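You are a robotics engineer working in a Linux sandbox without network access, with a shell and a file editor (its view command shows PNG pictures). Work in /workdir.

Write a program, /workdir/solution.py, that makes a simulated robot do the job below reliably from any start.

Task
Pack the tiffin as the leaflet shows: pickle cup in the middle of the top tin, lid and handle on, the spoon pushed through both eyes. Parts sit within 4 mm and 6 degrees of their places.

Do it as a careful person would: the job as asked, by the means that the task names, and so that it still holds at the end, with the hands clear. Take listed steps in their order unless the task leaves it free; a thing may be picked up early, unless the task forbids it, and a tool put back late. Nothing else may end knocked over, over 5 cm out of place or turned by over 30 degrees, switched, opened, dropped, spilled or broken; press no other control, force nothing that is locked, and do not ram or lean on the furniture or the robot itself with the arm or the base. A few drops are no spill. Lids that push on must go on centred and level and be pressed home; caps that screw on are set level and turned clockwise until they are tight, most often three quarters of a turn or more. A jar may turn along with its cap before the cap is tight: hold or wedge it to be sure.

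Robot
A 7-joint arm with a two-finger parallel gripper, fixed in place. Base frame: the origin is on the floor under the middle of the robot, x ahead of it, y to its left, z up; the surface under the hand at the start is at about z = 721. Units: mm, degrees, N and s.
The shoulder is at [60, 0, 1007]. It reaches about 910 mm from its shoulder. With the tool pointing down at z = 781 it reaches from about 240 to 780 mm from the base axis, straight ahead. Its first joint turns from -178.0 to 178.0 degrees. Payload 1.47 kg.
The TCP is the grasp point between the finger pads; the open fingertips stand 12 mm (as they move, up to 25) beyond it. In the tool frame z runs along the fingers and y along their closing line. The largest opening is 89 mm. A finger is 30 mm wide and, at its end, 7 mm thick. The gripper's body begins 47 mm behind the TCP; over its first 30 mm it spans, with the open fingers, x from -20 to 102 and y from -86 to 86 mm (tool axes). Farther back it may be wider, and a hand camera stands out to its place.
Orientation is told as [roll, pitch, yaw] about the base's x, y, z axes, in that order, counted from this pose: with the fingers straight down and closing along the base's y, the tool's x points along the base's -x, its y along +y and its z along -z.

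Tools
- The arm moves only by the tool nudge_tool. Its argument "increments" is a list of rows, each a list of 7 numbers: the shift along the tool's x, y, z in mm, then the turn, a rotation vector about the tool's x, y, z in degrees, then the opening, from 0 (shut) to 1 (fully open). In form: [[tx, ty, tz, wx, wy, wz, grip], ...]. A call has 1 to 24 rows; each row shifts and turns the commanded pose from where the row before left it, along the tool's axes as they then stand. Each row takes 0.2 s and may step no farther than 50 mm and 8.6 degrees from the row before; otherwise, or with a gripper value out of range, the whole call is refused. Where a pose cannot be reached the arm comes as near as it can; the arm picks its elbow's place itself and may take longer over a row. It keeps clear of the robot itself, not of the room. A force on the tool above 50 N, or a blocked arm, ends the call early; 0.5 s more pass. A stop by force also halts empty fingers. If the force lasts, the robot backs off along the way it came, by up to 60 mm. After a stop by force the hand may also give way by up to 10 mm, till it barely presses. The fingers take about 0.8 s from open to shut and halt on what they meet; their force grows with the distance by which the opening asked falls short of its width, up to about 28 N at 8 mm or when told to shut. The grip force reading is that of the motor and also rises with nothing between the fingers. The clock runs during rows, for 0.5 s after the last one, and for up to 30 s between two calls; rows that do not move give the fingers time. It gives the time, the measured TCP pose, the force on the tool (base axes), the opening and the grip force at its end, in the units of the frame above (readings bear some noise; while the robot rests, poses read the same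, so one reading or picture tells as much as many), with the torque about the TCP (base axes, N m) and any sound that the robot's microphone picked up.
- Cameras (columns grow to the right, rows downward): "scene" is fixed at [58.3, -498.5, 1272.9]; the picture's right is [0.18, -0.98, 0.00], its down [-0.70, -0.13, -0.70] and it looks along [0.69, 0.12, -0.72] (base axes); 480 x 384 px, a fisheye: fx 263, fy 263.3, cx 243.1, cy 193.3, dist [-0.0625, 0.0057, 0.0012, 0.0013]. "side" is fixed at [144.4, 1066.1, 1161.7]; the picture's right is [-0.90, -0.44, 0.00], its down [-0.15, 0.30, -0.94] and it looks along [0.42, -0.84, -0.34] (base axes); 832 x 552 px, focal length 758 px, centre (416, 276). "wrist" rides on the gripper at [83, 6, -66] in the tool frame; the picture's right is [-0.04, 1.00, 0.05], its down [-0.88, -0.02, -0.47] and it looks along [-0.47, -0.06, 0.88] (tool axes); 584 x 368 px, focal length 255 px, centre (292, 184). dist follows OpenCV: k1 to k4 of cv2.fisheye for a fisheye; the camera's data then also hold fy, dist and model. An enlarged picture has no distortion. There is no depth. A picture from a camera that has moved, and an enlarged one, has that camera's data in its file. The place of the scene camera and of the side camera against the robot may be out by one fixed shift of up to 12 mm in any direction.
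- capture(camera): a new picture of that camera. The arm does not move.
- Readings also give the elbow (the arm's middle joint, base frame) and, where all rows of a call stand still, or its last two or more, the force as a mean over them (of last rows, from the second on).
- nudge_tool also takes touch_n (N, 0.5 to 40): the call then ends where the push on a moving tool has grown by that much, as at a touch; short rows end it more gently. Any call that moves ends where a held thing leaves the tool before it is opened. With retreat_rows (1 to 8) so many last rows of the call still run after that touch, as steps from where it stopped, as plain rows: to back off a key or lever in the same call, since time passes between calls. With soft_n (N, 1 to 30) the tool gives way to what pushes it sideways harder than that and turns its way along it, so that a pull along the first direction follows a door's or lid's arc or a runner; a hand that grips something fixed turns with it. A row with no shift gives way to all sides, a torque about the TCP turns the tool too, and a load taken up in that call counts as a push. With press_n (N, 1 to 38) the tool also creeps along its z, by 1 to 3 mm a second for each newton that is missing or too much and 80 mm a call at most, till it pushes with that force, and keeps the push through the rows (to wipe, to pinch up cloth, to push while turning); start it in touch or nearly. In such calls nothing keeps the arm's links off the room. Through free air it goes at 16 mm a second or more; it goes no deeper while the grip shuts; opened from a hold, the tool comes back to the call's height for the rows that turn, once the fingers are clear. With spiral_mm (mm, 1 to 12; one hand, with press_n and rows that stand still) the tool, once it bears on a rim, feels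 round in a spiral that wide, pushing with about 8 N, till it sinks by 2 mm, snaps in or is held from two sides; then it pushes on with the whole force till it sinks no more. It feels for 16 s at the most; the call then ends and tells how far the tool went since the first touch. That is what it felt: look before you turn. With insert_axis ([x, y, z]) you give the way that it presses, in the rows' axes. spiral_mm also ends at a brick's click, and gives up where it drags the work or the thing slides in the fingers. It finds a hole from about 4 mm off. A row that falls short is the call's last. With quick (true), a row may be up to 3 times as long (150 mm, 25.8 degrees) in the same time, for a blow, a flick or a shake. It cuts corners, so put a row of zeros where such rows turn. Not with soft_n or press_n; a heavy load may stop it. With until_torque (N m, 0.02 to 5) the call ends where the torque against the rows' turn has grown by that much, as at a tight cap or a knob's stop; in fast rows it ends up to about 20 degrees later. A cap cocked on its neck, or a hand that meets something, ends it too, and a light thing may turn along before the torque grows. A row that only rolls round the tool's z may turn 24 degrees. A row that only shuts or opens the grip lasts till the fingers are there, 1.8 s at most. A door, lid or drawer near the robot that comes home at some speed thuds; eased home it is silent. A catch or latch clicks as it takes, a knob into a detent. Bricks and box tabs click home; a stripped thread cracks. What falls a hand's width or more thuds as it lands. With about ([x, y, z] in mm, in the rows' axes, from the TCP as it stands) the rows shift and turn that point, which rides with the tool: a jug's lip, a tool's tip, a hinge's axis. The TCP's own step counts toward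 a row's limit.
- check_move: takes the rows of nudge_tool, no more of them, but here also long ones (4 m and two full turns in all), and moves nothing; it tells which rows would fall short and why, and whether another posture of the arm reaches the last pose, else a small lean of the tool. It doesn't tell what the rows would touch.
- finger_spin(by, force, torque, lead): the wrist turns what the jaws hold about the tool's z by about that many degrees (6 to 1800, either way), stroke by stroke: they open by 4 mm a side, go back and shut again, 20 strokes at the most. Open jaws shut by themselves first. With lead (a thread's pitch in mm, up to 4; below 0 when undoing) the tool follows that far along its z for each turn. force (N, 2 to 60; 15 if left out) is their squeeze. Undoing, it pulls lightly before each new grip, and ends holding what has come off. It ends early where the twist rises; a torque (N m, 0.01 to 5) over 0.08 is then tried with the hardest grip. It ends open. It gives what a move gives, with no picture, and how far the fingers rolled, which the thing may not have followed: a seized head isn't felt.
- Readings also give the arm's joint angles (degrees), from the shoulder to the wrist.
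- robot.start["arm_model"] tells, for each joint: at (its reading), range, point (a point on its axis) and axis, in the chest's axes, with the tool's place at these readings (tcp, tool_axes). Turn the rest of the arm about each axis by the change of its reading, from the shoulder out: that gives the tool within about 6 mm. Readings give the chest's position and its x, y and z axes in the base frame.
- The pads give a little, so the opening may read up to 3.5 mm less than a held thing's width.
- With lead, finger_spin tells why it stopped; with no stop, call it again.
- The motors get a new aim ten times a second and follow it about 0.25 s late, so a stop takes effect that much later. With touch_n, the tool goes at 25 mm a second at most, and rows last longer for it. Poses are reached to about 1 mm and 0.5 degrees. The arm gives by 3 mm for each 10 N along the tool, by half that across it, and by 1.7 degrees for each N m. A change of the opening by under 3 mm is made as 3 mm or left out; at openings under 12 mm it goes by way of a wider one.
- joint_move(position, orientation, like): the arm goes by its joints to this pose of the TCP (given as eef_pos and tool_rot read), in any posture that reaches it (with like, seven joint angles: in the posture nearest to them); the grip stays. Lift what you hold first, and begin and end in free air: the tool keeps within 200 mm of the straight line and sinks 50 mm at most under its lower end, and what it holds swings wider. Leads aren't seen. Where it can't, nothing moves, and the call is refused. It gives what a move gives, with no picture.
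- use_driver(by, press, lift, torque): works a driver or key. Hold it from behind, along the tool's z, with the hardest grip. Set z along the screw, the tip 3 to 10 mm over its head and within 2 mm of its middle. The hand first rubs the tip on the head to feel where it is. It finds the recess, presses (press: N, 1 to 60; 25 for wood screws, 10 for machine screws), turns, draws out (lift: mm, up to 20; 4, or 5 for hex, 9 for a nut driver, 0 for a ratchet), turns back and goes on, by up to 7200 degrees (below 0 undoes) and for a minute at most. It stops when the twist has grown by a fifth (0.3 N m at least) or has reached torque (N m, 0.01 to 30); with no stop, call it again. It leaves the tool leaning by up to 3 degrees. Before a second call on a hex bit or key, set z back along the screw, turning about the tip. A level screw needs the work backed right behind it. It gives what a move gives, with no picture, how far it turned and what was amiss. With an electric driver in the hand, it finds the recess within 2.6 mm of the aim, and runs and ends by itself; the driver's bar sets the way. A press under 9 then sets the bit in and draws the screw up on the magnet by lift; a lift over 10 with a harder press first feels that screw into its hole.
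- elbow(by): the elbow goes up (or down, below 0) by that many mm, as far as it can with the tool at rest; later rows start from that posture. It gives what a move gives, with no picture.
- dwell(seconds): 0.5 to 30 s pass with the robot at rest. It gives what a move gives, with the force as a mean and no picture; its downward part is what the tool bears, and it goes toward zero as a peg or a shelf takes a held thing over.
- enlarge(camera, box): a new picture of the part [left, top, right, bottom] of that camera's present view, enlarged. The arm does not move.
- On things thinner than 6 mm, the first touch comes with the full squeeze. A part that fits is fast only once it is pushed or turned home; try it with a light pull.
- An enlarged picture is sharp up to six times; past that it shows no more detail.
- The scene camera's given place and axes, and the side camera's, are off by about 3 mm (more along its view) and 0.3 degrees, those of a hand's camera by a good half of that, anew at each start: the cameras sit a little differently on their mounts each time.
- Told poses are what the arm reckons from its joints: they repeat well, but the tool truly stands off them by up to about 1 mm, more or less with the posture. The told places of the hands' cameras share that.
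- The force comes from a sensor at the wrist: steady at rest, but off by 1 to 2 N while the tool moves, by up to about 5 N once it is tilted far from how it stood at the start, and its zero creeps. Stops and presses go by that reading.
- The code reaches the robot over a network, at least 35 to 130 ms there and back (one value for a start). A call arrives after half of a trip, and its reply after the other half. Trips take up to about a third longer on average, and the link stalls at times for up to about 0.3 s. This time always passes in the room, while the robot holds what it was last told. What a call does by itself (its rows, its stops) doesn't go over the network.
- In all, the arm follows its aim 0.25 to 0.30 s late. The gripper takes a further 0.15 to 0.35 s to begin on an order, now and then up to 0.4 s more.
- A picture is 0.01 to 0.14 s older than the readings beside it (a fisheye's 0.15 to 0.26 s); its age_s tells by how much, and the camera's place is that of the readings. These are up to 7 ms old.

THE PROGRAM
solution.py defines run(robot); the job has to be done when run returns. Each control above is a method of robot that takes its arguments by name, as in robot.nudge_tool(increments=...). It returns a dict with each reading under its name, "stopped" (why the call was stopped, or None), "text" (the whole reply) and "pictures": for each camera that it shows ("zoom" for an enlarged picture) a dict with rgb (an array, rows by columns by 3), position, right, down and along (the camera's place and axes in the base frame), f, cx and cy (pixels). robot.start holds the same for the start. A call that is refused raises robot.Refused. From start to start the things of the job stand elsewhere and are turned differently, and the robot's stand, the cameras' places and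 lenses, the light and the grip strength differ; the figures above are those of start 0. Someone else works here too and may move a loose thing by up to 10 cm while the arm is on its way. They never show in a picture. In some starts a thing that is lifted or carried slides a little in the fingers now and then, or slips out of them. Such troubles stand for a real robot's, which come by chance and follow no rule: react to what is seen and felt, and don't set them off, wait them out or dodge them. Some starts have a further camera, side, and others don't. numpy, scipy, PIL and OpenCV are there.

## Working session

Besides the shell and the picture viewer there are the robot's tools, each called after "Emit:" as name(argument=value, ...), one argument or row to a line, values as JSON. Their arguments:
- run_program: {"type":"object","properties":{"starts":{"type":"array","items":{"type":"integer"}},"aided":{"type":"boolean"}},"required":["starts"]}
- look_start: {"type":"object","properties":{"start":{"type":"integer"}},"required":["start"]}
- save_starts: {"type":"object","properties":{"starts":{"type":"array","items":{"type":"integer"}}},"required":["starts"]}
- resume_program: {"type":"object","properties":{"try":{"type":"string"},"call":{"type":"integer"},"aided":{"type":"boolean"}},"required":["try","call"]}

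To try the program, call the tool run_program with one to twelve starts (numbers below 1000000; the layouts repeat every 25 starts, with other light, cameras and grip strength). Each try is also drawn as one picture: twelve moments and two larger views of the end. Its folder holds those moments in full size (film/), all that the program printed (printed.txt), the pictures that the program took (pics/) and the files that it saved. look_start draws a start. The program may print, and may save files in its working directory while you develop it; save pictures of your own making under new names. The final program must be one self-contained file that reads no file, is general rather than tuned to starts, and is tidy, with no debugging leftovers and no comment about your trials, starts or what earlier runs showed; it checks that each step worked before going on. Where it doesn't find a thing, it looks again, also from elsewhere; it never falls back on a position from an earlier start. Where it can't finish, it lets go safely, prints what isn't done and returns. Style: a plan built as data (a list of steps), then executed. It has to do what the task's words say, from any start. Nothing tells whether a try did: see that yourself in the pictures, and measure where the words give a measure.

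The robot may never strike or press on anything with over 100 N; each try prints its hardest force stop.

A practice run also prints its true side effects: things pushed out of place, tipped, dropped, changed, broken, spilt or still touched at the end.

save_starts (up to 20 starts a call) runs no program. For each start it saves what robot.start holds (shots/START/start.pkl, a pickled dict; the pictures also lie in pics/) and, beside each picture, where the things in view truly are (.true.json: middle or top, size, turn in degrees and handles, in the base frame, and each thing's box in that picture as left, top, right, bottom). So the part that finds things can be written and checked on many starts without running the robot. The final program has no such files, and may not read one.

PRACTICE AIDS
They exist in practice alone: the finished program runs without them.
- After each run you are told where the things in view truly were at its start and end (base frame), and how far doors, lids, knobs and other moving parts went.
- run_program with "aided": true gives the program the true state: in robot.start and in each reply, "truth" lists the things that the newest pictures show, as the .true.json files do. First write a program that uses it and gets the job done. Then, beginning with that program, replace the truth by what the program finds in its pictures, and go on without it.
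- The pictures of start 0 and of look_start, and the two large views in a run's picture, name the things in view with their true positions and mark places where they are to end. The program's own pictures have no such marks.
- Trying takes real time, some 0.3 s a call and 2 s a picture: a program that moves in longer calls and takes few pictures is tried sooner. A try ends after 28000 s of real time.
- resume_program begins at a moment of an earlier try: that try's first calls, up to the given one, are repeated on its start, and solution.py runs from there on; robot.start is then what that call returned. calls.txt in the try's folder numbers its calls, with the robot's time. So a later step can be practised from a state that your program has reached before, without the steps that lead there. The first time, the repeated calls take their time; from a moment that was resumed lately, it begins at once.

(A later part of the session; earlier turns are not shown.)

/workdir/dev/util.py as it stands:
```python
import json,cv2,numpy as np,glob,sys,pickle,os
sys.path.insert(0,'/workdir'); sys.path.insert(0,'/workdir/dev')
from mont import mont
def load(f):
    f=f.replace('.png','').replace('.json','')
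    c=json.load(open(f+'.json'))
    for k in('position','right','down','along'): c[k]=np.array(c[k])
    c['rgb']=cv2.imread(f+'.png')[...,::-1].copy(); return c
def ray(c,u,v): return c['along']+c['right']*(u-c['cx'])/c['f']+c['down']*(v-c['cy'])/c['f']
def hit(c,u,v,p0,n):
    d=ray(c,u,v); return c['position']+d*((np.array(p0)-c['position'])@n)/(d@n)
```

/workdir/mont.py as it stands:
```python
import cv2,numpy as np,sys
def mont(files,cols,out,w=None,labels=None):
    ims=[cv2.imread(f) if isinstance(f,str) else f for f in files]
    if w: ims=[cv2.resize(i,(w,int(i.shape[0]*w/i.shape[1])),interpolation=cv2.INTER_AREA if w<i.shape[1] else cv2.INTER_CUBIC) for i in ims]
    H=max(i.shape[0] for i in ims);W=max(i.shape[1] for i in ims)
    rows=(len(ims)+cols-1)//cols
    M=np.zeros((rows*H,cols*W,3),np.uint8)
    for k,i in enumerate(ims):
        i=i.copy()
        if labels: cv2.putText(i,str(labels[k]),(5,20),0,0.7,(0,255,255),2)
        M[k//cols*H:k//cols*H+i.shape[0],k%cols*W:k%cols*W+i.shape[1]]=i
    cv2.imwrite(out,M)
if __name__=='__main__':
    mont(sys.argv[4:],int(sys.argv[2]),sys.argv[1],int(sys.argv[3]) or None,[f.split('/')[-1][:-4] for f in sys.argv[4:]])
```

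Emit:
run_program(
  starts=[100,101,102,103,104,105,106,107,108,109,110,111],
  aided=true,
)

```text
start 100: the program ran to its end; ended at 44 s after 62 calls; force stops 0; side effects: none; picture: runs/008_start100/film.png
truly, at the start (base frame, mm): tiffin frame middle [535.0, 332.0, 809.0], turned -90.0 degrees; green tiffin tin middle [496.0, 540.0, 745.0], turned -20.0 degrees; red tiffin tin middle [602.0, 172.0, 745.0], turned -21.0 degrees; blue tiffin tin middle [647.0, 468.0, 745.0], turned -45.0 degrees; pickle cup middle [684.0, 337.0, 734.0], turned 84.0 degrees; tiffin lid middle [383.0, 184.0, 735.0], turned 161.0 degrees; tiffin handle middle [431.0, 429.0, 750.0], turned -94.0 degrees; locking spoon middle [369.0, 407.0, 739.0], turned -92.0 degrees; spoon rest middle [369.0, 395.0, 730.0], turned -92.0 degrees; stirring spoon middle [432.0, 696.0, 787.0], turned -59.0 degrees; stirring spoon middle [409.0, 734.0, 787.0], turned -59.0 degrees
truly, at the end (base frame, mm): tiffin frame middle [535.0, 332.0, 809.0], turned -90.0 degrees; green tiffin tin middle [496.0, 540.0, 745.0], turned -20.0 degrees; red tiffin tin middle [602.0, 172.0, 745.0], turned -21.0 degrees; blue tiffin tin middle [647.0, 468.0, 745.0], turned -45.0 degrees; pickle cup middle [684.0, 337.0, 734.0], turned 84.0 degrees; tiffin lid middle [383.0, 184.0, 735.0], turned 161.0 degrees; tiffin handle middle [431.0, 429.0, 750.0], turned -94.0 degrees; locking spoon middle [369.0, 407.0, 739.0], turned -92.0 degrees; spoon rest middle [369.0, 395.0, 730.0], turned -92.0 degrees; stirring spoon middle [432.0, 696.0, 787.0], turned -59.0 degrees; stirring spoon middle [409.0, 734.0, 787.0], turned -59.0 degrees; spoon block middle [405.0, 740.0, 739.0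], turned -59.0 degrees; green pot lid middle [553.0, 672.0, 735.0], turned 28.0 degrees; carrier handle middle [381.0, 779.0, 798.0], turned 31.0 degrees

start 101: the program ran to its end; ended at 46 s after 62 calls; force stops 0; side effects: none; picture: runs/008_start101/film.png
truly, at the start (base frame, mm): tiffin frame middle [523.0, 420.0, 817.0], turned 0.0 degrees; green tiffin tin middle [276.0, 646.0, 753.0], turned 50.0 degrees; red tiffin tin middle [501.0, 580.0, 753.0], turned -153.0 degrees; blue tiffin tin middle [527.0, 270.0, 753.0], turned -168.0 degrees; pickle cup middle [361.0, 530.0, 742.0], turned -166.0 degrees; tiffin lid middle [352.0, 252.0, 743.0], turned -40.0 degrees; tiffin handle middle [353.0, 398.0, 758.0], turned -96.0 degrees; locking spoon middle [263.0, 443.0, 747.0], turned -79.0 degrees; spoon rest middle [254.0, 439.0, 738.0], turned -72.0 degrees; stirring spoon middle [230.0, 743.0, 795.0], turned -102.0 degrees; stirring spoon middle [240.0, 786.0, 795.0], turned -102.0 degrees
truly, at the end (base frame, mm): tiffin frame middle [523.0, 420.0, 817.0], turned 0.0 degrees; green tiffin tin middle [276.0, 646.0, 753.0], turned 50.0 degrees; red tiffin tin middle [501.0, 580.0, 753.0], turned -153.0 degrees; blue tiffin tin middle [527.0, 270.0, 753.0], turned -168.0 degrees; pickle cup middle [361.0, 530.0, 742.0], turned -166.0 degrees; tiffin lid middle [352.0, 252.0, 743.0], turned -40.0 degrees; tiffin handle middle [353.0, 398.0, 758.0], turned -96.0 degrees; locking spoon middle [263.0, 443.0, 747.0], turned -79.0 degrees; spoon rest middle [254.0, 439.0, 738.0], turned -72.0 degrees; stirring spoon middle [230.0, 743.0, 795.0], turned -102.0 degrees; stirring spoon middle [240.0, 786.0, 795.0], turned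 -102.0 degrees; spoon block middle [241.0, 794.0, 747.0], turned -102.0 degrees; carrier handle middle [250.0, 839.0, 806.0], turned -12.0 degrees; green pot lid middle [402.0, 777.0, 743.0], turned 31.0 degrees

start 102: the program ran to its end; ended at 46 s after 62 calls; force stops 0; side effects: none; picture: runs/008_start102/film.png
truly, at the start (base frame, mm): tiffin frame middle [567.0, 363.0, 823.0], turned -81.0 degrees; green tiffin tin middle [555.0, 578.0, 759.0], turned -50.0 degrees; red tiffin tin middle [513.0, 183.0, 759.0], turned 129.0 degrees; blue tiffin tin middle [412.0, 506.0, 759.0], turned 82.0 degrees; pickle cup middle [601.0, 272.0, 748.0], turned 165.0 degrees; tiffin lid middle [331.0, 211.0, 748.0], turned -147.0 degrees; tiffin handle middle [433.0, 380.0, 764.0], turned 72.0 degrees; locking spoon middle [304.0, 402.0, 753.0], turned -87.0 degrees; spoon rest middle [317.0, 389.0, 744.0], turned -81.0 degrees; stirring spoon middle [288.0, 693.0, 801.0], turned -78.0 degrees
truly, at the end (base frame, mm): tiffin frame middle [567.0, 363.0, 823.0], turned -81.0 degrees; green tiffin tin middle [555.0, 578.0, 759.0], turned -50.0 degrees; red tiffin tin middle [513.0, 183.0, 759.0], turned 129.0 degrees; blue tiffin tin middle [412.0, 506.0, 759.0], turned 82.0 degrees; pickle cup middle [601.0, 272.0, 748.0], turned 165.0 degrees; tiffin lid middle [331.0, 211.0, 748.0], turned -147.0 degrees; tiffin handle middle [433.0, 380.0, 764.0], turned 72.0 degrees; locking spoon middle [304.0, 402.0, 753.0], turned -87.0 degrees; spoon rest middle [317.0, 389.0, 744.0], turned -81.0 degrees; stirring spoon middle [288.0, 693.0, 801.0], turned -78.0 degrees; stirring spoon middle [279.0, 736.0, 801.0], turned -78.0 degrees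; spoon block middle [277.0, 744.0, 753.0], turned -78.0 degrees; green pot lid middle [424.0, 711.0, 748.0], turned 21.0 degrees; carrier handle middle [268.0, 789.0, 811.0], turned 12.0 degrees; spacer sleeve middle [347.0, 773.0, 752.0], turned 22.0 degrees

start 103: the program ran to its end; ended at 45 s after 62 calls; force stops 0; side effects: none; picture: runs/008_start103/film.png
truly, at the start (base frame, mm): tiffin frame middle [568.0, 43.0, 808.0], turned -170.0 degrees; green tiffin tin middle [306.0, 82.0, 744.0], turned 13.0 degrees; red tiffin tin middle [702.0, 70.0, 744.0], turned 35.0 degrees; blue tiffin tin middle [650.0, 234.0, 744.0], turned -91.0 degrees; pickle cup middle [409.0, 329.0, 733.0], turned -163.0 degrees; tiffin lid middle [294.0, 238.0, 733.0], turned 154.0 degrees; tiffin handle middle [462.0, 179.0, 749.0], turned 94.0 degrees; locking spoon middle [497.0, 284.0, 738.0], turned -179.0 degrees; spoon rest middle [486.0, 282.0, 729.0], turned 171.0 degrees
truly, at the end (base frame, mm): tiffin frame middle [568.0, 43.0, 808.0], turned -170.0 degrees; green tiffin tin middle [306.0, 82.0, 744.0], turned 13.0 degrees; red tiffin tin middle [702.0, 70.0, 744.0], turned 35.0 degrees; blue tiffin tin middle [650.0, 234.0, 744.0], turned -91.0 degrees; pickle cup middle [409.0, 329.0, 733.0], turned -163.0 degrees; tiffin lid middle [294.0, 238.0, 733.0], turned 154.0 degrees; tiffin handle middle [462.0, 179.0, 749.0], turned 94.0 degrees; locking spoon middle [497.0, 284.0, 738.0], turned -179.0 degrees; spoon rest middle [486.0, 282.0, 729.0], turned 171.0 degrees; stirring spoon middle [805.0, 313.0, 786.0], turned 166.0 degrees; stirring spoon middle [848.0, 302.0, 786.0], turned 166.0 degrees; spoon block middle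 [856.0, 301.0, 738.0], turned 166.0 degrees; green pot lid middle [824.0, 144.0, 733.0], turned -64.0 degrees; carrier handle middle [901.0, 290.0, 797.0], turned -104.0 degrees
refused -1 is not a number from 0 to 368

start 104: the program ran to its end; ended at 45 s after 62 calls; force stops 0; side effects: none; picture: runs/008_start104/film.png
truly, at the start (base frame, mm): tiffin frame middle [552.0, 400.0, 813.0], turned -63.0 degrees; green tiffin tin middle [386.0, 635.0, 749.0], turned 135.0 degrees; red tiffin tin middle [458.0, 236.0, 749.0], turned 161.0 degrees; blue tiffin tin middle [530.0, 604.0, 749.0], turned -172.0 degrees; pickle cup middle [461.0, 375.0, 738.0], turned 99.0 degrees; tiffin lid middle [294.0, 291.0, 738.0], turned 62.0 degrees; tiffin handle middle [382.0, 427.0, 754.0], turned -90.0 degrees; locking spoon middle [311.0, 474.0, 730.0], turned -77.0 degrees; spoon rest middle [306.0, 466.0, 734.0], turned -113.0 degrees; stirring spoon middle [303.0, 757.0, 791.0], turned -104.0 degrees; stirring spoon middle [314.0, 799.0, 791.0], turned -104.0 degrees
truly, at the end (base frame, mm): tiffin frame middle [552.0, 400.0, 813.0], turned -63.0 degrees; green tiffin tin middle [386.0, 635.0, 749.0], turned 135.0 degrees; red tiffin tin middle [458.0, 236.0, 749.0], turned 161.0 degrees; blue tiffin tin middle [530.0, 604.0, 749.0], turned -172.0 degrees; pickle cup middle [461.0, 375.0, 738.0], turned 99.0 degrees; tiffin lid middle [294.0, 291.0, 738.0], turned 62.0 degrees; tiffin handle middle [382.0, 427.0, 754.0], turned -90.0 degrees; locking spoon middle [311.0, 474.0, 730.0], turned -77.0 degrees; spoon rest middle [306.0, 466.0, 734.0], turned -113.0 degrees; stirring spoon middle [303.0, 757.0, 791.0], turned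 -104.0 degrees; stirring spoon middle [314.0, 799.0, 791.0], turned -104.0 degrees; spoon block middle [315.0, 807.0, 743.0], turned -104.0 degrees; green pot lid middle [480.0, 745.0, 738.0], turned 32.0 degrees; carrier handle middle [326.0, 852.0, 801.0], turned -14.0 degrees

start 105: the program ran to its end; ended at 45 s after 62 calls; force stops 0; side effects: none; picture: runs/008_start105/film.png
truly, at the start (base frame, mm): tiffin frame middle [481.0, 353.0, 808.0], turned -105.0 degrees; green tiffin tin middle [567.0, 168.0, 744.0], turned -15.0 degrees; red tiffin tin middle [591.0, 505.0, 744.0], turned -21.0 degrees; blue tiffin tin middle [443.0, 559.0, 744.0], turned 137.0 degrees; pickle cup middle [287.0, 569.0, 733.0], turned -36.0 degrees; tiffin lid middle [402.0, 156.0, 733.0], turned -7.0 degrees; tiffin handle middle [375.0, 306.0, 749.0], turned -102.0 degrees; locking spoon middle [287.0, 340.0, 734.0], turned -90.0 degrees; spoon rest middle [275.0, 326.0, 729.0], turned -113.0 degrees; stirring spoon middle [335.0, 688.0, 786.0], turned -85.0 degrees
truly, at the end (base frame, mm): tiffin frame middle [481.0, 353.0, 808.0], turned -105.0 degrees; green tiffin tin middle [567.0, 168.0, 744.0], turned -15.0 degrees; red tiffin tin middle [591.0, 505.0, 744.0], turned -21.0 degrees; blue tiffin tin middle [443.0, 559.0, 744.0], turned 137.0 degrees; pickle cup middle [287.0, 569.0, 733.0], turned -36.0 degrees; tiffin lid middle [402.0, 156.0, 733.0], turned -7.0 degrees; tiffin handle middle [375.0, 306.0, 749.0], turned -102.0 degrees; locking spoon middle [287.0, 340.0, 734.0], turned -90.0 degrees; spoon rest middle [275.0, 326.0, 729.0], turned -113.0 degrees; stirring spoon middle [335.0, 688.0, 786.0], turned -85.0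 degrees; stirring spoon middle [332.0, 732.0, 786.0], turned -85.0 degrees; spoon block middle [331.0, 740.0, 738.0], turned -85.0 degrees

start 106: the program ran to its end; ended at 46 s after 62 calls; force stops 0; side effects: none; picture: runs/008_start106/film.png
truly, at the start (base frame, mm): tiffin frame middle [484.0, 457.0, 805.0], turned -124.0 degrees; green tiffin tin middle [566.0, 285.0, 741.0], turned 98.0 degrees; red tiffin tin middle [315.0, 620.0, 741.0], turned -137.0 degrees; blue tiffin tin middle [510.0, 579.0, 741.0], turned -78.0 degrees; pickle cup middle [232.0, 522.0, 730.0], turned 62.0 degrees; tiffin lid middle [328.0, 272.0, 730.0], turned 113.0 degrees; tiffin handle middle [363.0, 443.0, 746.0], turned 93.0 degrees; locking spoon middle [290.0, 428.0, 735.0], turned -83.0 degrees
truly, at the end (base frame, mm): tiffin frame middle [484.0, 457.0, 805.0], turned -124.0 degrees; green tiffin tin middle [566.0, 285.0, 741.0], turned 98.0 degrees; red tiffin tin middle [315.0, 620.0, 741.0], turned -137.0 degrees; blue tiffin tin middle [510.0, 579.0, 741.0], turned -78.0 degrees; pickle cup middle [232.0, 522.0, 730.0], turned 62.0 degrees; tiffin lid middle [328.0, 272.0, 730.0], turned 113.0 degrees; tiffin handle middle [363.0, 443.0, 746.0], turned 93.0 degrees; locking spoon middle [290.0, 428.0, 735.0], turned -83.0 degrees; spoon rest middle [305.0, 426.0, 726.0], turned -88.0 degrees; stirring spoon middle [282.0, 757.0, 783.0], turned -65.0 degrees; stirring spoon middle [263.0, 797.0, 783.0], turned -65.0 degrees; spoon block middle [259.0, 804.0, 735.0], turned -65.0 degrees; green pot lid middle [417.0, 761.0, 730.0], turned -23.0 degrees; carrier handle middle [239.0, 845.0, 794.0], turned 25.0 degrees

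start 107: the program ran to its end; ended at 46 s after 62 calls; force stops 0; side effects: none; picture: runs/008_start107/film.png
truly, at the start (base frame, mm): tiffin frame middle [444.0, 219.0, 807.0], turned -72.0 degrees; green tiffin tin middle [563.0, 589.0, 743.0], turned 163.0 degrees; red tiffin tin middle [391.0, 570.0, 743.0], turned 11.0 degrees; blue tiffin tin middle [554.0, 309.0, 743.0], turned -13.0 degrees; pickle cup middle [597.0, 448.0, 732.0], turned -174.0 degrees; tiffin lid middle [320.0, 221.0, 732.0], turned -84.0 degrees; tiffin handle middle [417.0, 416.0, 748.0], turned -65.0 degrees; locking spoon middle [319.0, 396.0, 725.0], turned -102.0 degrees; spoon rest middle [321.0, 382.0, 728.0], turned -52.0 degrees
truly, at the end (base frame, mm): tiffin frame middle [444.0, 219.0, 807.0], turned -72.0 degrees; green tiffin tin middle [563.0, 589.0, 743.0], turned 163.0 degrees; red tiffin tin middle [391.0, 570.0, 743.0], turned 11.0 degrees; blue tiffin tin middle [554.0, 309.0, 743.0], turned -13.0 degrees; pickle cup middle [597.0, 448.0, 732.0], turned -174.0 degrees; tiffin lid middle [320.0, 221.0, 732.0], turned -84.0 degrees; tiffin handle middle [417.0, 416.0, 748.0], turned -65.0 degrees; locking spoon middle [319.0, 396.0, 725.0], turned -102.0 degrees; spoon rest middle [321.0, 382.0, 728.0], turned -52.0 degrees; stirring spoon middle [370.0, 728.0, 785.0], turned -56.0 degrees; stirring spoon middle [345.0, 765.0, 785.0], turned -56.0 degrees; spoon block middle [340.0, 771.0, 737.0], turned -56.0 degrees; carrier handle middle [315.0, 809.0, 796.0], turned 34.0 degrees; green pot lid middle [500.0, 725.0, 732.0], turned 3.0 degrees

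start 108: the program ran to its end; ended at 47 s after 62 calls; force stops 0; side effects: none; picture: runs/008_start108/film.png
truly, at the start (base frame, mm): tiffin frame middle [635.0, 313.0, 813.0], turned -178.0 degrees; green tiffin tin middle [656.0, 129.0, 749.0], turned -155.0 degrees; red tiffin tin middle [438.0, 523.0, 749.0], turned -97.0 degrees; blue tiffin tin middle [583.0, 476.0, 749.0], turned 2.0 degrees; pickle cup middle [547.0, 380.0, 738.0], turned 17.0 degrees; tiffin lid middle [404.0, 167.0, 739.0], turned 118.0 degrees; tiffin handle middle [537.0, 163.0, 754.0], turned 62.0 degrees; locking spoon middle [374.0, 332.0, 743.0], turned -110.0 degrees
truly, at the end (base frame, mm): tiffin frame middle [635.0, 313.0, 813.0], turned -178.0 degrees; green tiffin tin middle [656.0, 129.0, 749.0], turned -155.0 degrees; red tiffin tin middle [438.0, 523.0, 749.0], turned -97.0 degrees; blue tiffin tin middle [583.0, 476.0, 749.0], turned 2.0 degrees; pickle cup middle [547.0, 380.0, 738.0], turned 17.0 degrees; tiffin lid middle [404.0, 167.0, 739.0], turned 118.0 degrees; tiffin handle middle [537.0, 163.0, 754.0], turned 62.0 degrees; locking spoon middle [374.0, 332.0, 743.0], turned -110.0 degrees; spoon rest middle [371.0, 322.0, 734.0], turned -80.0 degrees; stirring spoon middle [439.0, 629.0, 791.0], turned -85.0 degrees; stirring spoon middle [435.0, 673.0, 791.0], turned -85.0 degrees; spoon block middle [433.0, 680.0, 743.0], turned -85.0 degrees; carrier handle middle [429.0, 726.0, 802.0], turned 5.0 degrees; green pot lid middle [588.0, 624.0, 739.0], turned 37.0 degrees

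start 109: the program ran to its end; ended at 49 s after 62 calls; force stops 0; side effects: none; picture: runs/008_start109/film.png
truly, at the start (base frame, mm): tiffin frame middle [487.0, 51.0, 816.0], turned -129.0 degrees; green tiffin tin middle [705.0, 277.0, 752.0], turned 148.0 degrees; red tiffin tin middle [717.0, 54.0, 752.0], turned -85.0 degrees; blue tiffin tin middle [334.0, 45.0, 752.0], turned 71.0 degrees; pickle cup middle [361.0, 334.0, 741.0], turned 90.0 degrees; tiffin lid middle [338.0, 220.0, 741.0], turned 7.0 degrees; tiffin handle middle [529.0, 162.0, 757.0], turned 180.0 degrees; locking spoon middle [508.0, 267.0, 734.0], turned -165.0 degrees; leaflet middle [545.0, -144.0, 860.0], turned -178.0 degrees; spoon rest middle [504.0, 260.0, 737.0], turned -128.0 degrees
truly, at the end (base frame, mm): tiffin frame middle [487.0, 51.0, 816.0], turned -129.0 degrees; green tiffin tin middle [705.0, 277.0, 752.0], turned 148.0 degrees; red tiffin tin middle [717.0, 54.0, 752.0], turned -85.0 degrees; blue tiffin tin middle [334.0, 45.0, 752.0], turned 71.0 degrees; pickle cup middle [361.0, 334.0, 741.0], turned 90.0 degrees; tiffin lid middle [338.0, 220.0, 741.0], turned 7.0 degrees; tiffin handle middle [529.0, 162.0, 757.0], turned 180.0 degrees; locking spoon middle [508.0, 267.0, 734.0], turned -165.0 degrees; spoon rest middle [504.0, 260.0, 737.0], turned -128.0 degrees; stirring spoon middle [810.0, 285.0, 794.0], turned -168.0 degrees; stirring spoon middle [853.0, 295.0, 794.0], turned -168.0 degrees; spoon block middle [860.0, 297.0, 746.0], turned -168.0 degrees; green pot lid middle [832.0, 139.0, 741.0], turned -61.0 degrees; carrier handle middle [905.0, 307.0, 805.0], turned -78.0 degrees; leaflet middle [545.0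, -144.0, 860.0], turned -178.0 degrees
refused -19 is not a number from 0 to 368

start 110: the program ran to its end; ended at 45 s after 62 calls; force stops 0; side effects: none; picture: runs/008_start110/film.png
truly, at the start (base frame, mm): tiffin frame middle [671.0, -2.0, 812.0], turned -145.0 degrees; green tiffin tin middle [767.0, 169.0, 748.0], turned -164.0 degrees; red tiffin tin middle [659.0, 269.0, 748.0], turned -59.0 degrees; blue tiffin tin middle [548.0, -157.0, 748.0], turned 158.0 degrees; pickle cup middle [583.0, 119.0, 737.0], turned 62.0 degrees; tiffin lid middle [480.0, -35.0, 737.0], turned -9.0 degrees; tiffin handle middle [389.0, 141.0, 753.0], turned 46.0 degrees; locking spoon middle [495.0, 154.0, 742.0], turned -139.0 degrees; spoon rest middle [485.0, 163.0, 733.0], turned 73.0 degrees
truly, at the end (base frame, mm): tiffin frame middle [671.0, -2.0, 812.0], turned -145.0 degrees; green tiffin tin middle [767.0, 169.0, 748.0], turned -164.0 degrees; red tiffin tin middle [659.0, 269.0, 748.0], turned -59.0 degrees; blue tiffin tin middle [548.0, -157.0, 748.0], turned 158.0 degrees; pickle cup middle [583.0, 119.0, 737.0], turned 62.0 degrees; tiffin lid middle [480.0, -35.0, 737.0], turned -9.0 degrees; tiffin handle middle [389.0, 141.0, 753.0], turned 46.0 degrees; locking spoon middle [495.0, 154.0, 742.0], turned -139.0 degrees; spoon rest middle [485.0, 163.0, 733.0], turned 73.0 degrees; stirring spoon middle [705.0, 392.0, 790.0], turned -122.0 degrees; stirring spoon middle [729.0, 429.0, 790.0], turned -122.0 degrees; spoon block middle [733.0, 436.0, 742.0], turned -122.0 degrees; green pot lid middle [819.0, 309.0, 737.0], turned -10.0 degrees; carrier handle middle [757.0, 475.0, 801.0], turned -32.0 degrees

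start 111: the program ran to its end; ended at 50 s after 62 calls; force stops 0; side effects: none; picture: runs/008_start111/film.png
truly, at the start (base frame, mm): tiffin frame middle [595.0, 9.0, 819.0], turned -23.0 degrees; green tiffin tin middle [485.0, -113.0, 755.0], turned -23.0 degrees; red tiffin tin middle [683.0, 97.0, 755.0], turned -142.0 degrees; blue tiffin tin middle [617.0, 266.0, 755.0], turned 136.0 degrees; pickle cup middle [844.0, 140.0, 744.0], turned -134.0 degrees; tiffin lid middle [359.0, -10.0, 745.0], turned 67.0 degrees; tiffin handle middle [539.0, 108.0, 760.0], turned -138.0 degrees; locking spoon middle [472.0, 200.0, 746.0], turned -123.0 degrees; spoon rest middle [473.0, 178.0, 740.0], turned -100.0 degrees; stirring spoon middle [665.0, 391.0, 797.0], turned -131.0 degrees
truly, at the end (base frame, mm): tiffin frame middle [595.0, 9.0, 819.0], turned -23.0 degrees; green tiffin tin middle [485.0, -113.0, 755.0], turned -23.0 degrees; red tiffin tin middle [683.0, 97.0, 755.0], turned -142.0 degrees; blue tiffin tin middle [617.0, 266.0, 755.0], turned 136.0 degrees; pickle cup middle [844.0, 140.0, 744.0], turned -134.0 degrees; tiffin lid middle [359.0, -10.0, 745.0], turned 67.0 degrees; tiffin handle middle [539.0, 108.0, 760.0], turned -138.0 degrees; locking spoon middle [472.0, 200.0, 746.0], turned -123.0 degrees; spoon rest middle [473.0, 178.0, 740.0], turned -100.0 degrees; stirring spoon middle [665.0, 391.0, 797.0], turned -131.0 degrees; stirring spoon middle [694.0, 424.0, 797.0], turned -131.0 degrees; spoon block middle [698.0, 430.0, 749.0], turned -131.0 degrees; carrier handle middle [729.0, 465.0, 808.0], turned -41.0 degrees; green pot lid middle [784.0, 287.0, 745.0], turned -89.0 degrees; spacer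 sleeve middle [785.0, 403.0, 748.0], turned -8.0 degrees; white pot lid middle [851.0, 227.0, 745.0], turned -100.0 degrees
```

```bash
cd /workdir; ls runs; ls -la runs/*start100 | head
```

```text
003_start0
004_start0
006_start0
007_start0
008_start100
008_start101
008_start102
008_start103
008_start104
008_start105
008_start106
008_start107
008_start108
008_start109
008_start110
008_start111
total 29716
drwxr-xr-x  4 agent agent     4096 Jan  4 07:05 .
drwxr-xr-x 18 agent agent     4096 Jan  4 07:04 ..
-rw-r--r--  1 agent agent     1150 Jan  1  1970 calls.txt
-rw-r--r--  1 agent agent 29033468 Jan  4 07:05 data.pkl
drwxr-xr-x  2 agent agent     4096 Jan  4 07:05 film
-rw-r--r--  1 agent agent  1358971 Jan  1  1970 film.png
drwxr-xr-x  2 agent agent     4096 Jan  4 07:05 pics
-rw-r--r--  1 agent agent        0 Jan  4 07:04 printed.txt
-rw-r--r--  1 agent agent     9518 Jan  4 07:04 solution.py
```

Emit:
run_program(
  starts=[112,113,114,115,116,117,119,120,121,122,123,124],
  aided=true,
)

```text
start 112: the program ran to its end; ended at 46 s after 62 calls; force stops 0; side effects: none; picture: runs/009_start112/film.png
truly, at the start (base frame, mm): tiffin frame middle [448.0, 530.0, 804.0], turned -103.0 degrees; green tiffin tin middle [495.0, 729.0, 740.0], turned 6.0 degrees; red tiffin tin middle [300.0, 685.0, 740.0], turned -98.0 degrees; blue tiffin tin middle [498.0, 370.0, 740.0], turned 75.0 degrees; pickle cup middle [354.0, 491.0, 729.0], turned 170.0 degrees; tiffin lid middle [347.0, 339.0, 729.0], turned -32.0 degrees; tiffin handle middle [384.0, 614.0, 745.0], turned 12.0 degrees; locking spoon middle [200.0, 506.0, 730.0], turned -85.0 degrees
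truly, at the end (base frame, mm): tiffin frame middle [448.0, 530.0, 804.0], turned -103.0 degrees; green tiffin tin middle [495.0, 729.0, 740.0], turned 6.0 degrees; red tiffin tin middle [300.0, 685.0, 740.0], turned -98.0 degrees; blue tiffin tin middle [498.0, 370.0, 740.0], turned 75.0 degrees; pickle cup middle [354.0, 491.0, 729.0], turned 170.0 degrees; tiffin lid middle [347.0, 339.0, 729.0], turned -32.0 degrees; tiffin handle middle [384.0, 614.0, 745.0], turned 12.0 degrees; locking spoon middle [200.0, 506.0, 730.0], turned -85.0 degrees; spoon rest middle [214.0, 496.0, 725.0], turned -50.0 degrees; stirring spoon middle [247.0, 867.0, 782.0], turned -43.0 degrees; spoon block middle [208.0, 902.0, 734.0], turned -43.0 degrees

start 113: the program ran to its end; ended at 44 s after 62 calls; force stops 0; side effects: none; picture: runs/009_start113/film.png
truly, at the start (base frame, mm): tiffin frame middle [614.0, 394.0, 809.0], turned -90.0 degrees; green tiffin tin middle [599.0, 599.0, 745.0], turned 120.0 degrees; red tiffin tin middle [601.0, 237.0, 745.0], turned 28.0 degrees; blue tiffin tin middle [457.0, 609.0, 745.0], turned -106.0 degrees; pickle cup middle [328.0, 456.0, 734.0], turned -97.0 degrees; tiffin lid middle [361.0, 217.0, 734.0], turned 15.0 degrees; tiffin handle middle [479.0, 437.0, 750.0], turned 90.0 degrees; locking spoon middle [396.0, 420.0, 735.0], turned -86.0 degrees; spoon rest middle [382.0, 404.0, 730.0], turned -131.0 degrees
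truly, at the end (base frame, mm): tiffin frame middle [614.0, 394.0, 809.0], turned -90.0 degrees; green tiffin tin middle [599.0, 599.0, 745.0], turned 120.0 degrees; red tiffin tin middle [601.0, 237.0, 745.0], turned 28.0 degrees; blue tiffin tin middle [457.0, 609.0, 745.0], turned -106.0 degrees; pickle cup middle [328.0, 456.0, 734.0], turned -97.0 degrees; tiffin lid middle [361.0, 217.0, 734.0], turned 15.0 degrees; tiffin handle middle [479.0, 437.0, 750.0], turned 90.0 degrees; locking spoon middle [396.0, 420.0, 735.0], turned -86.0 degrees; spoon rest middle [382.0, 404.0, 730.0], turned -131.0 degrees; stirring spoon middle [341.0, 735.0, 787.0], turned -115.0 degrees; stirring spoon middle [359.0, 775.0, 787.0], turned -115.0 degrees; green pot lid middle [535.0, 732.0, 734.0], turned 35.0 degrees; spoon block middle [362.0, 782.0, 739.0], turned -115.0 degrees; carrier handle middle [381.0, 824.0, 798.0], turned -25.0 degrees; spacer sleeve middle [450.0, 793.0, 738.0], turned 20.0 degrees

start 114: the program ran to its end; ended at 44 s after 62 calls; force stops 0; side effects: none; picture: runs/009_start114/film.png
truly, at the start (base frame, mm): tiffin frame middle [538.0, 312.0, 823.0], turned -98.0 degrees; green tiffin tin middle [554.0, 153.0, 759.0], turned 98.0 degrees; red tiffin tin middle [395.0, 463.0, 759.0], turned -168.0 degrees; blue tiffin tin middle [584.0, 505.0, 759.0], turned 98.0 degrees; pickle cup middle [466.0, 384.0, 748.0], turned 40.0 degrees; tiffin lid middle [373.0, 139.0, 748.0], turned -21.0 degrees; tiffin handle middle [384.0, 269.0, 764.0], turned -72.0 degrees; locking spoon middle [289.0, 368.0, 740.0], turned -98.0 degrees; spoon rest middle [290.0, 361.0, 744.0], turned -66.0 degrees; stirring spoon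 middle [338.0, 633.0, 801.0], turned -72.0 degrees; stirring spoon middle [324.0, 675.0, 801.0], turned -72.0 degrees; spoon block middle [321.0, 682.0, 753.0], turned -72.0 degrees; carrier handle middle [307.0, 726.0, 811.0], turned 18.0 degrees
truly, at the end (base frame, mm): tiffin frame middle [538.0, 312.0, 823.0], turned -98.0 degrees; green tiffin tin middle [554.0, 153.0, 759.0], turned 98.0 degrees; red tiffin tin middle [395.0, 463.0, 759.0], turned -168.0 degrees; blue tiffin tin middle [584.0, 505.0, 759.0], turned 98.0 degrees; pickle cup middle [466.0, 384.0, 748.0], turned 40.0 degrees; tiffin lid middle [373.0, 139.0, 748.0], turned -21.0 degrees; tiffin handle middle [384.0, 269.0, 764.0], turned -72.0 degrees; locking spoon middle [289.0, 368.0, 740.0], turned -98.0 degrees; spoon rest middle [290.0, 361.0, 744.0], turned -66.0 degrees; stirring spoon middle [338.0, 633.0, 801.0], turned -72.0 degrees; stirring spoon middle [324.0, 675.0, 801.0], turned -72.0 degrees; spoon block middle [321.0, 682.0, 753.0], turned -72.0 degrees; carrier handle middle [307.0, 726.0, 811.0], turned 18.0 degrees; green pot lid middle [473.0, 638.0, 748.0], turned 59.0 degrees; spacer sleeve middle [412.0, 683.0, 752.0], turned 17.0 degrees; white pot lid middle [572.0, 629.0, 748.0], turned -20.0 degrees

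start 115: the program ran to its end; ended at 49 s after 62 calls; force stops 0; side effects: none; picture: runs/009_start115/film.png
truly, at the start (base frame, mm): tiffin frame middle [568.0, 373.0, 820.0], turned -85.0 degrees; green tiffin tin middle [614.0, 548.0, 756.0], turned -46.0 degrees; red tiffin tin middle [633.0, 210.0, 756.0], turned 30.0 degrees; blue tiffin tin middle [471.0, 615.0, 756.0], turned 134.0 degrees; pickle cup middle [326.0, 408.0, 745.0], turned -112.0 degrees; tiffin lid middle [370.0, 232.0, 745.0], turned -26.0 degrees; tiffin handle middle [450.0, 364.0, 761.0], turned -87.0 degrees; locking spoon middle [389.0, 415.0, 750.0], turned -89.0 degrees; spoon rest middle [391.0, 404.0, 741.0], turned -86.0 degrees
truly, at the end (base frame, mm): tiffin frame middle [568.0, 373.0, 820.0], turned -85.0 degrees; green tiffin tin middle [614.0, 548.0, 756.0], turned -46.0 degrees; red tiffin tin middle [633.0, 210.0, 756.0], turned 30.0 degrees; blue tiffin tin middle [471.0, 615.0, 756.0], turned 134.0 degrees; pickle cup middle [326.0, 408.0, 745.0], turned -112.0 degrees; tiffin lid middle [370.0, 232.0, 745.0], turned -26.0 degrees; tiffin handle middle [450.0, 364.0, 761.0], turned -87.0 degrees; locking spoon middle [389.0, 415.0, 750.0], turned -89.0 degrees; spoon rest middle [391.0, 404.0, 741.0], turned -86.0 degrees; stirring spoon middle [403.0, 729.0, 798.0], turned -66.0 degrees; stirring spoon middle [385.0, 770.0, 798.0], turned -66.0 degrees; spoon block middle [381.0, 776.0, 750.0], turned -66.0 degrees; green pot lid middle [541.0, 721.0, 745.0], turned 17.0 degrees; carrier handle middle [362.0, 818.0, 809.0], turned 24.0 degrees; white pot lid middle [623.0, 716.0, 745.0], turned -46.0 degrees

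start 116: the program ran to its end; ended at 48 s after 62 calls; force stops 0; side effects: none; picture: runs/009_start116/film.png
truly, at the start (base frame, mm): tiffin frame middle [454.0, 404.0, 807.0], turned -23.0 degrees; green tiffin tin middle [199.0, 452.0, 743.0], turned -70.0 degrees; red tiffin tin middle [336.0, 573.0, 743.0], turned 29.0 degrees; blue tiffin tin middle [562.0, 303.0, 743.0], turned -60.0 degrees; pickle cup middle [279.0, 638.0, 732.0], turned -19.0 degrees; tiffin lid middle [430.0, 174.0, 732.0], turned -29.0 degrees; tiffin handle middle [372.0, 363.0, 748.0], turned -52.0 degrees; locking spoon middle [293.0, 327.0, 737.0], turned -47.0 degrees; spoon rest middle [296.0, 324.0, 728.0], turned -47.0 degrees; stirring spoon middle [77.0, 543.0, 785.0], turned -34.0 degrees; stirring spoon middle [40.0, 568.0, 785.0], turned -34.0 degrees; carrier handle middle [-5.0, 597.0, 796.0], turned 56.0 degrees; spoon block middle [33.0, 571.0, 737.0], turned -34.0 degrees
truly, at the end (base frame, mm): tiffin frame middle [454.0, 404.0, 807.0], turned -23.0 degrees; green tiffin tin middle [199.0, 452.0, 743.0], turned -70.0 degrees; red tiffin tin middle [336.0, 573.0, 743.0], turned 29.0 degrees; blue tiffin tin middle [562.0, 303.0, 743.0], turned -60.0 degrees; pickle cup middle [279.0, 638.0, 732.0], turned -19.0 degrees; tiffin lid middle [430.0, 174.0, 732.0], turned -29.0 degrees; tiffin handle middle [372.0, 363.0, 748.0], turned -52.0 degrees; locking spoon middle [293.0, 327.0, 737.0], turned -47.0 degrees; spoon rest middle [296.0, 324.0, 728.0], turned -47.0 degrees; stirring spoon middle [77.0, 543.0, 785.0], turned -34.0 degrees; stirring spoon middle [40.0, 568.0, 785.0], turned -34.0 degrees; spoon block middle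 [33.0, 571.0, 737.0], turned -34.0 degrees; green pot lid middle [180.0, 666.0, 732.0], turned -7.0 degrees; carrier handle middle [-5.0, 597.0, 796.0], turned 56.0 degrees

start 117: the program ran to its end; ended at 43 s after 62 calls; force stops 0; side effects: none; picture: runs/009_start117/film.png
truly, at the start (base frame, mm): tiffin frame middle [645.0, 196.0, 805.0], turned -21.0 degrees; green tiffin tin middle [636.0, 22.0, 741.0], turned -18.0 degrees; red tiffin tin middle [653.0, 319.0, 741.0], turned 27.0 degrees; blue tiffin tin middle [465.0, 320.0, 741.0], turned 14.0 degrees; pickle cup middle [449.0, 451.0, 730.0], turned 11.0 degrees; tiffin lid middle [481.0, -50.0, 730.0], turned -61.0 degrees; tiffin handle middle [481.0, 113.0, 746.0], turned -94.0 degrees; locking spoon middle [389.0, 132.0, 723.0], turned -104.0 degrees; spoon rest middle [384.0, 130.0, 726.0], turned -64.0 degrees
truly, at the end (base frame, mm): tiffin frame middle [645.0, 196.0, 805.0], turned -21.0 degrees; green tiffin tin middle [636.0, 22.0, 741.0], turned -18.0 degrees; red tiffin tin middle [653.0, 319.0, 741.0], turned 27.0 degrees; blue tiffin tin middle [465.0, 320.0, 741.0], turned 14.0 degrees; pickle cup middle [449.0, 451.0, 730.0], turned 11.0 degrees; tiffin lid middle [481.0, -50.0, 730.0], turned -61.0 degrees; tiffin handle middle [481.0, 113.0, 746.0], turned -94.0 degrees; locking spoon middle [389.0, 132.0, 723.0], turned -104.0 degrees; spoon rest middle [384.0, 130.0, 726.0], turned -64.0 degrees; stirring spoon middle [365.0, 465.0, 783.0], turned -92.0 degrees; stirring spoon middle [367.0, 509.0, 783.0], turned -92.0 degrees; spoon block middle [366.0, 517.0, 735.0], turned -92.0 degrees; green pot lid middle [522.0, 491.0, 730.0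], turned 63.0 degrees
refused -57 is not a number from 0 to 368

start 119: the program ran to its end; ended at 46 s after 62 calls; force stops 0; side effects: none; picture: runs/009_start119/film.png
truly, at the start (base frame, mm): tiffin frame middle [585.0, 330.0, 816.0], turned 5.0 degrees; green tiffin tin middle [457.0, 506.0, 752.0], turned -49.0 degrees; red tiffin tin middle [573.0, 123.0, 752.0], turned -155.0 degrees; blue tiffin tin middle [633.0, 481.0, 752.0], turned -13.0 degrees; pickle cup middle [481.0, 243.0, 741.0], turned -66.0 degrees; tiffin lid middle [377.0, 146.0, 742.0], turned 101.0 degrees; tiffin handle middle [466.0, 360.0, 757.0], turned -146.0 degrees; locking spoon middle [328.0, 334.0, 735.0], turned -87.0 degrees; spoon rest middle [341.0, 323.0, 737.0], turned -38.0 degrees; stirring spoon middle [420.0, 651.0, 794.0], turned -77.0 degrees; stirring spoon middle [410.0, 694.0, 794.0], turned -77.0 degrees; carrier handle middle [398.0, 747.0, 805.0], turned 13.0 degrees; spoon block middle [408.0, 702.0, 746.0], turned -77.0 degrees; green pot lid middle [546.0, 634.0, 742.0], turned 15.0 degrees
truly, at the end (base frame, mm): tiffin frame middle [585.0, 330.0, 816.0], turned 5.0 degrees; green tiffin tin middle [457.0, 506.0, 752.0], turned -49.0 degrees; red tiffin tin middle [573.0, 123.0, 752.0], turned -155.0 degrees; blue tiffin tin middle [633.0, 481.0, 752.0], turned -13.0 degrees; pickle cup middle [481.0, 243.0, 741.0], turned -66.0 degrees; tiffin lid middle [377.0, 146.0, 742.0], turned 101.0 degrees; tiffin handle middle [466.0, 360.0, 757.0], turned -146.0 degrees; locking spoon middle [328.0, 334.0, 735.0], turned -87.0 degrees; spoon rest middle [341.0, 323.0, 737.0], turned -38.0 degrees; stirring spoon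 middle [420.0, 651.0, 794.0], turned -77.0 degrees; stirring spoon middle [410.0, 694.0, 794.0], turned -77.0 degrees; spoon block middle [408.0, 702.0, 746.0], turned -77.0 degrees; green pot lid middle [546.0, 634.0, 742.0], turned 15.0 degrees; carrier handle middle [398.0, 747.0, 805.0], turned 13.0 degrees

start 120: the program ran to its end; ended at 45 s after 62 calls; force stops 0; side effects: none; picture: runs/009_start120/film.png
truly, at the start (base frame, mm): tiffin frame middle [542.0, 365.0, 806.0], turned 128.0 degrees; green tiffin tin middle [546.0, 183.0, 742.0], turned -157.0 degrees; red tiffin tin middle [511.0, 552.0, 742.0], turned 50.0 degrees; blue tiffin tin middle [334.0, 548.0, 742.0], turned 0.0 degrees; pickle cup middle [262.0, 427.0, 731.0], turned -53.0 degrees; tiffin lid middle [334.0, 188.0, 731.0], turned 89.0 degrees; tiffin handle middle [403.0, 338.0, 747.0], turned -75.0 degrees; locking spoon middle [313.0, 373.0, 723.0], turned -89.0 degrees
truly, at the end (base frame, mm): tiffin frame middle [542.0, 365.0, 806.0], turned 128.0 degrees; green tiffin tin middle [546.0, 183.0, 742.0], turned -157.0 degrees; red tiffin tin middle [511.0, 552.0, 742.0], turned 50.0 degrees; blue tiffin tin middle [334.0, 548.0, 742.0], turned 0.0 degrees; pickle cup middle [262.0, 427.0, 731.0], turned -53.0 degrees; tiffin lid middle [334.0, 188.0, 731.0], turned 89.0 degrees; tiffin handle middle [403.0, 338.0, 747.0], turned -75.0 degrees; locking spoon middle [313.0, 373.0, 723.0], turned -89.0 degrees; spoon rest middle [316.0, 356.0, 727.0], turned -52.0 degrees; stirring spoon middle [314.0, 696.0, 784.0], turned -64.0 degrees; stirring spoon middle [294.0, 736.0, 784.0], turned -64.0 degrees; green pot lid middle [453.0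, 692.0, 731.0], turned 37.0 degrees; spoon block middle [290.0, 743.0, 736.0], turned -64.0 degrees; spacer sleeve middle [379.0, 736.0, 735.0], turned 25.0 degrees; carrier handle middle [270.0, 784.0, 794.0], turned 26.0 degrees

start 121: the program ran to its end; ended at 45 s after 62 calls; force stops 0; side effects: none; picture: runs/009_start121/film.png
truly, at the start (base frame, mm): tiffin frame middle [509.0, 307.0, 805.0], turned -94.0 degrees; green tiffin tin middle [379.0, 511.0, 741.0], turned -18.0 degrees; red tiffin tin middle [425.0, 125.0, 741.0], turned 8.0 degrees; blue tiffin tin middle [537.0, 436.0, 741.0], turned -7.0 degrees; pickle cup middle [511.0, 565.0, 730.0], turned -34.0 degrees; tiffin lid middle [311.0, 134.0, 730.0], turned 72.0 degrees; tiffin handle middle [410.0, 286.0, 746.0], turned -95.0 degrees; locking spoon middle [335.0, 317.0, 735.0], turned -101.0 degrees; stirring spoon middle [353.0, 631.0, 783.0], turned -80.0 degrees; stirring spoon middle [346.0, 674.0, 783.0], turned -80.0 degrees; spoon rest middle [326.0, 305.0, 726.0], turned -86.0 degrees; carrier handle middle [335.0, 727.0, 794.0], turned 10.0 degrees; spoon block middle [343.0, 682.0, 735.0], turned -80.0 degrees
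truly, at the end (base frame, mm): tiffin frame middle [509.0, 307.0, 805.0], turned -94.0 degrees; green tiffin tin middle [379.0, 511.0, 741.0], turned -18.0 degrees; red tiffin tin middle [425.0, 125.0, 741.0], turned 8.0 degrees; blue tiffin tin middle [537.0, 436.0, 741.0], turned -7.0 degrees; pickle cup middle [511.0, 565.0, 730.0], turned -34.0 degrees; tiffin lid middle [311.0, 134.0, 730.0], turned 72.0 degrees; tiffin handle middle [410.0, 286.0, 746.0], turned -95.0 degrees; locking spoon middle [335.0, 317.0, 735.0], turned -101.0 degrees; spoon rest middle [326.0, 305.0, 726.0], turned -86.0 degrees; stirring spoon middle [353.0, 631.0, 783.0], turned -80.0 degrees; stirring spoon middle [346.0, 674.0, 783.0], turned -80.0 degrees; spoon block middle [343.0, 682.0, 735.0], turned -80.0 degrees; green pot lid middle [492.0, 640.0, 730.0], turned 0.0 degrees; carrier handle middle [335.0, 727.0, 794.0], turned 10.0 degrees

start 122: the program ran to its end; ended at 44 s after 62 calls; force stops 0; side effects: none; picture: runs/009_start122/film.png
truly, at the start (base frame, mm): tiffin frame middle [514.0, 450.0, 814.0], turned -90.0 degrees; green tiffin tin middle [335.0, 700.0, 750.0], turned 2.0 degrees; red tiffin tin middle [558.0, 315.0, 750.0], turned -93.0 degrees; blue tiffin tin middle [531.0, 636.0, 750.0], turned -43.0 degrees; pickle cup middle [383.0, 567.0, 739.0], turned 15.0 degrees; tiffin lid middle [259.0, 325.0, 739.0], turned -17.0 degrees; tiffin handle middle [397.0, 413.0, 755.0], turned -102.0 degrees; locking spoon middle [323.0, 522.0, 741.0], turned -95.0 degrees; spoon rest middle [307.0, 505.0, 735.0], turned -118.0 degrees; leaflet middle [747.0, 484.0, 859.0], turned -87.0 degrees
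truly, at the end (base frame, mm): tiffin frame middle [514.0, 450.0, 814.0], turned -90.0 degrees; green tiffin tin middle [335.0, 700.0, 750.0], turned 2.0 degrees; red tiffin tin middle [558.0, 315.0, 750.0], turned -93.0 degrees; blue tiffin tin middle [531.0, 636.0, 750.0], turned -43.0 degrees; pickle cup middle [383.0, 567.0, 739.0], turned 15.0 degrees; tiffin lid middle [259.0, 325.0, 739.0], turned -17.0 degrees; tiffin handle middle [397.0, 413.0, 755.0], turned -102.0 degrees; locking spoon middle [323.0, 522.0, 741.0], turned -95.0 degrees; spoon rest middle [307.0, 505.0, 735.0], turned -118.0 degrees; stirring spoon middle [276.0, 821.0, 792.0], turned -84.0 degrees; stirring spoon middle [272.0, 864.0, 792.0], turned -84.0 degrees; green pot lid middle [432.0, 820.0, 739.0], turned -32.0 degrees; spoon block middle [270.0, 872.0, 744.0], turned -84.0 degrees; carrier handle middle [266.0, 918.0, 803.0], turned 6.0 degrees; white pot lid middle [525.0, 820.0, 739.0], turned -2.0 degrees; leaflet middle [747.0, 484.0, 859.0], turned -87.0 degrees

start 123: the program ran to its end; ended at 47 s after 62 calls; force stops 0; side effects: none; picture: runs/009_start123/film.png
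truly, at the start (base frame, mm): tiffin frame middle [495.0, 393.0, 805.0], turned -73.0 degrees; green tiffin tin middle [509.0, 597.0, 741.0], turned -179.0 degrees; red tiffin tin middle [296.0, 548.0, 741.0], turned 10.0 degrees; blue tiffin tin middle [524.0, 259.0, 741.0], turned -77.0 degrees; pickle cup middle [391.0, 442.0, 730.0], turned 7.0 degrees; tiffin lid middle [390.0, 188.0, 731.0], turned 99.0 degrees; tiffin handle middle [347.0, 321.0, 746.0], turned -96.0 degrees; locking spoon middle [281.0, 273.0, 735.0], turned -98.0 degrees; spoon rest middle [280.0, 260.0, 726.0], turned -98.0 degrees; leaflet middle [716.0, 382.0, 850.0], turned -86.0 degrees; stirring spoon middle [239.0, 677.0, 784.0], turned -97.0 degrees
truly, at the end (base frame, mm): tiffin frame middle [495.0, 393.0, 805.0], turned -73.0 degrees; green tiffin tin middle [509.0, 597.0, 741.0], turned -179.0 degrees; red tiffin tin middle [296.0, 548.0, 741.0], turned 10.0 degrees; blue tiffin tin middle [524.0, 259.0, 741.0], turned -77.0 degrees; pickle cup middle [391.0, 442.0, 730.0], turned 7.0 degrees; tiffin lid middle [390.0, 188.0, 731.0], turned 99.0 degrees; tiffin handle middle [347.0, 321.0, 746.0], turned -96.0 degrees; locking spoon middle [281.0, 273.0, 735.0], turned -98.0 degrees; spoon rest middle [280.0, 260.0, 726.0], turned -98.0 degrees; stirring spoon middle [239.0, 677.0, 784.0], turned -97.0 degrees

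start 124: the program ran to its end; ended at 45 s after 62 calls; force stops 0; side effects: none; picture: runs/009_start124/film.png
truly, at the start (base frame, mm): tiffin frame middle [619.0, 409.0, 806.0], turned 21.0 degrees; green tiffin tin middle [575.0, 583.0, 742.0], turned 60.0 degrees; red tiffin tin middle [606.0, 253.0, 742.0], turned 48.0 degrees; blue tiffin tin middle [378.0, 573.0, 742.0], turned 178.0 degrees; pickle cup middle [525.0, 344.0, 731.0], turned -84.0 degrees; tiffin lid middle [424.0, 201.0, 732.0], turned -148.0 degrees; tiffin handle middle [430.0, 403.0, 747.0], turned -68.0 degrees; locking spoon middle [369.0, 384.0, 736.0], turned -88.0 degrees; spoon rest middle [351.0, 370.0, 727.0], turned 122.0 degrees
truly, at the end (base frame, mm): tiffin frame middle [619.0, 409.0, 806.0], turned 21.0 degrees; green tiffin tin middle [575.0, 583.0, 742.0], turned 60.0 degrees; red tiffin tin middle [606.0, 253.0, 742.0], turned 48.0 degrees; blue tiffin tin middle [378.0, 573.0, 742.0], turned 178.0 degrees; pickle cup middle [525.0, 344.0, 731.0], turned -84.0 degrees; tiffin lid middle [424.0, 201.0, 732.0], turned -148.0 degrees; tiffin handle middle [430.0, 403.0, 747.0], turned -68.0 degrees; locking spoon middle [369.0, 384.0, 736.0], turned -88.0 degrees; spoon rest middle [351.0, 370.0, 727.0], turned 122.0 degrees; stirring spoon middle [343.0, 707.0, 784.0], turned -75.0 degrees; stirring spoon middle [331.0, 749.0, 784.0], turned -75.0 degrees; spoon block middle [329.0, 757.0, 736.0], turned -75.0 degrees; green pot lid middle [485.0, 733.0, 732.0], turned 39.0 degrees; carrier handle middle [317.0, 801.0, 795.0], turned 15.0 degrees
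```

```bash
cd /workdir; cat >> dev/util.py <<'E'
def data(s):
    return pickle.load(open(glob.glob(f'/workdir/runs/*_start{s}/data.pkl')[0],'rb'))
STARTS=[s for s in range(100,125) if s!=118]
E
cd dev; python3 -c "
from util import *
ims=[];L=[]
for s in STARTS:
    d=data(s); ims.append(d['D'][-2]['zooms']['locking spoon']['rgb'][50:-50,:,::-1]); t=d['TR']['locking spoon']; L.append(f'{s} {t[\"tilt\"]} {t[\"centre\"][2]-d[\"TR\"][\"tiffin lid\"][\"foot_top_z\"][0]}')
mont(ims,4,'../v/a.png',450,L)
"
```

```text
(no output)
```

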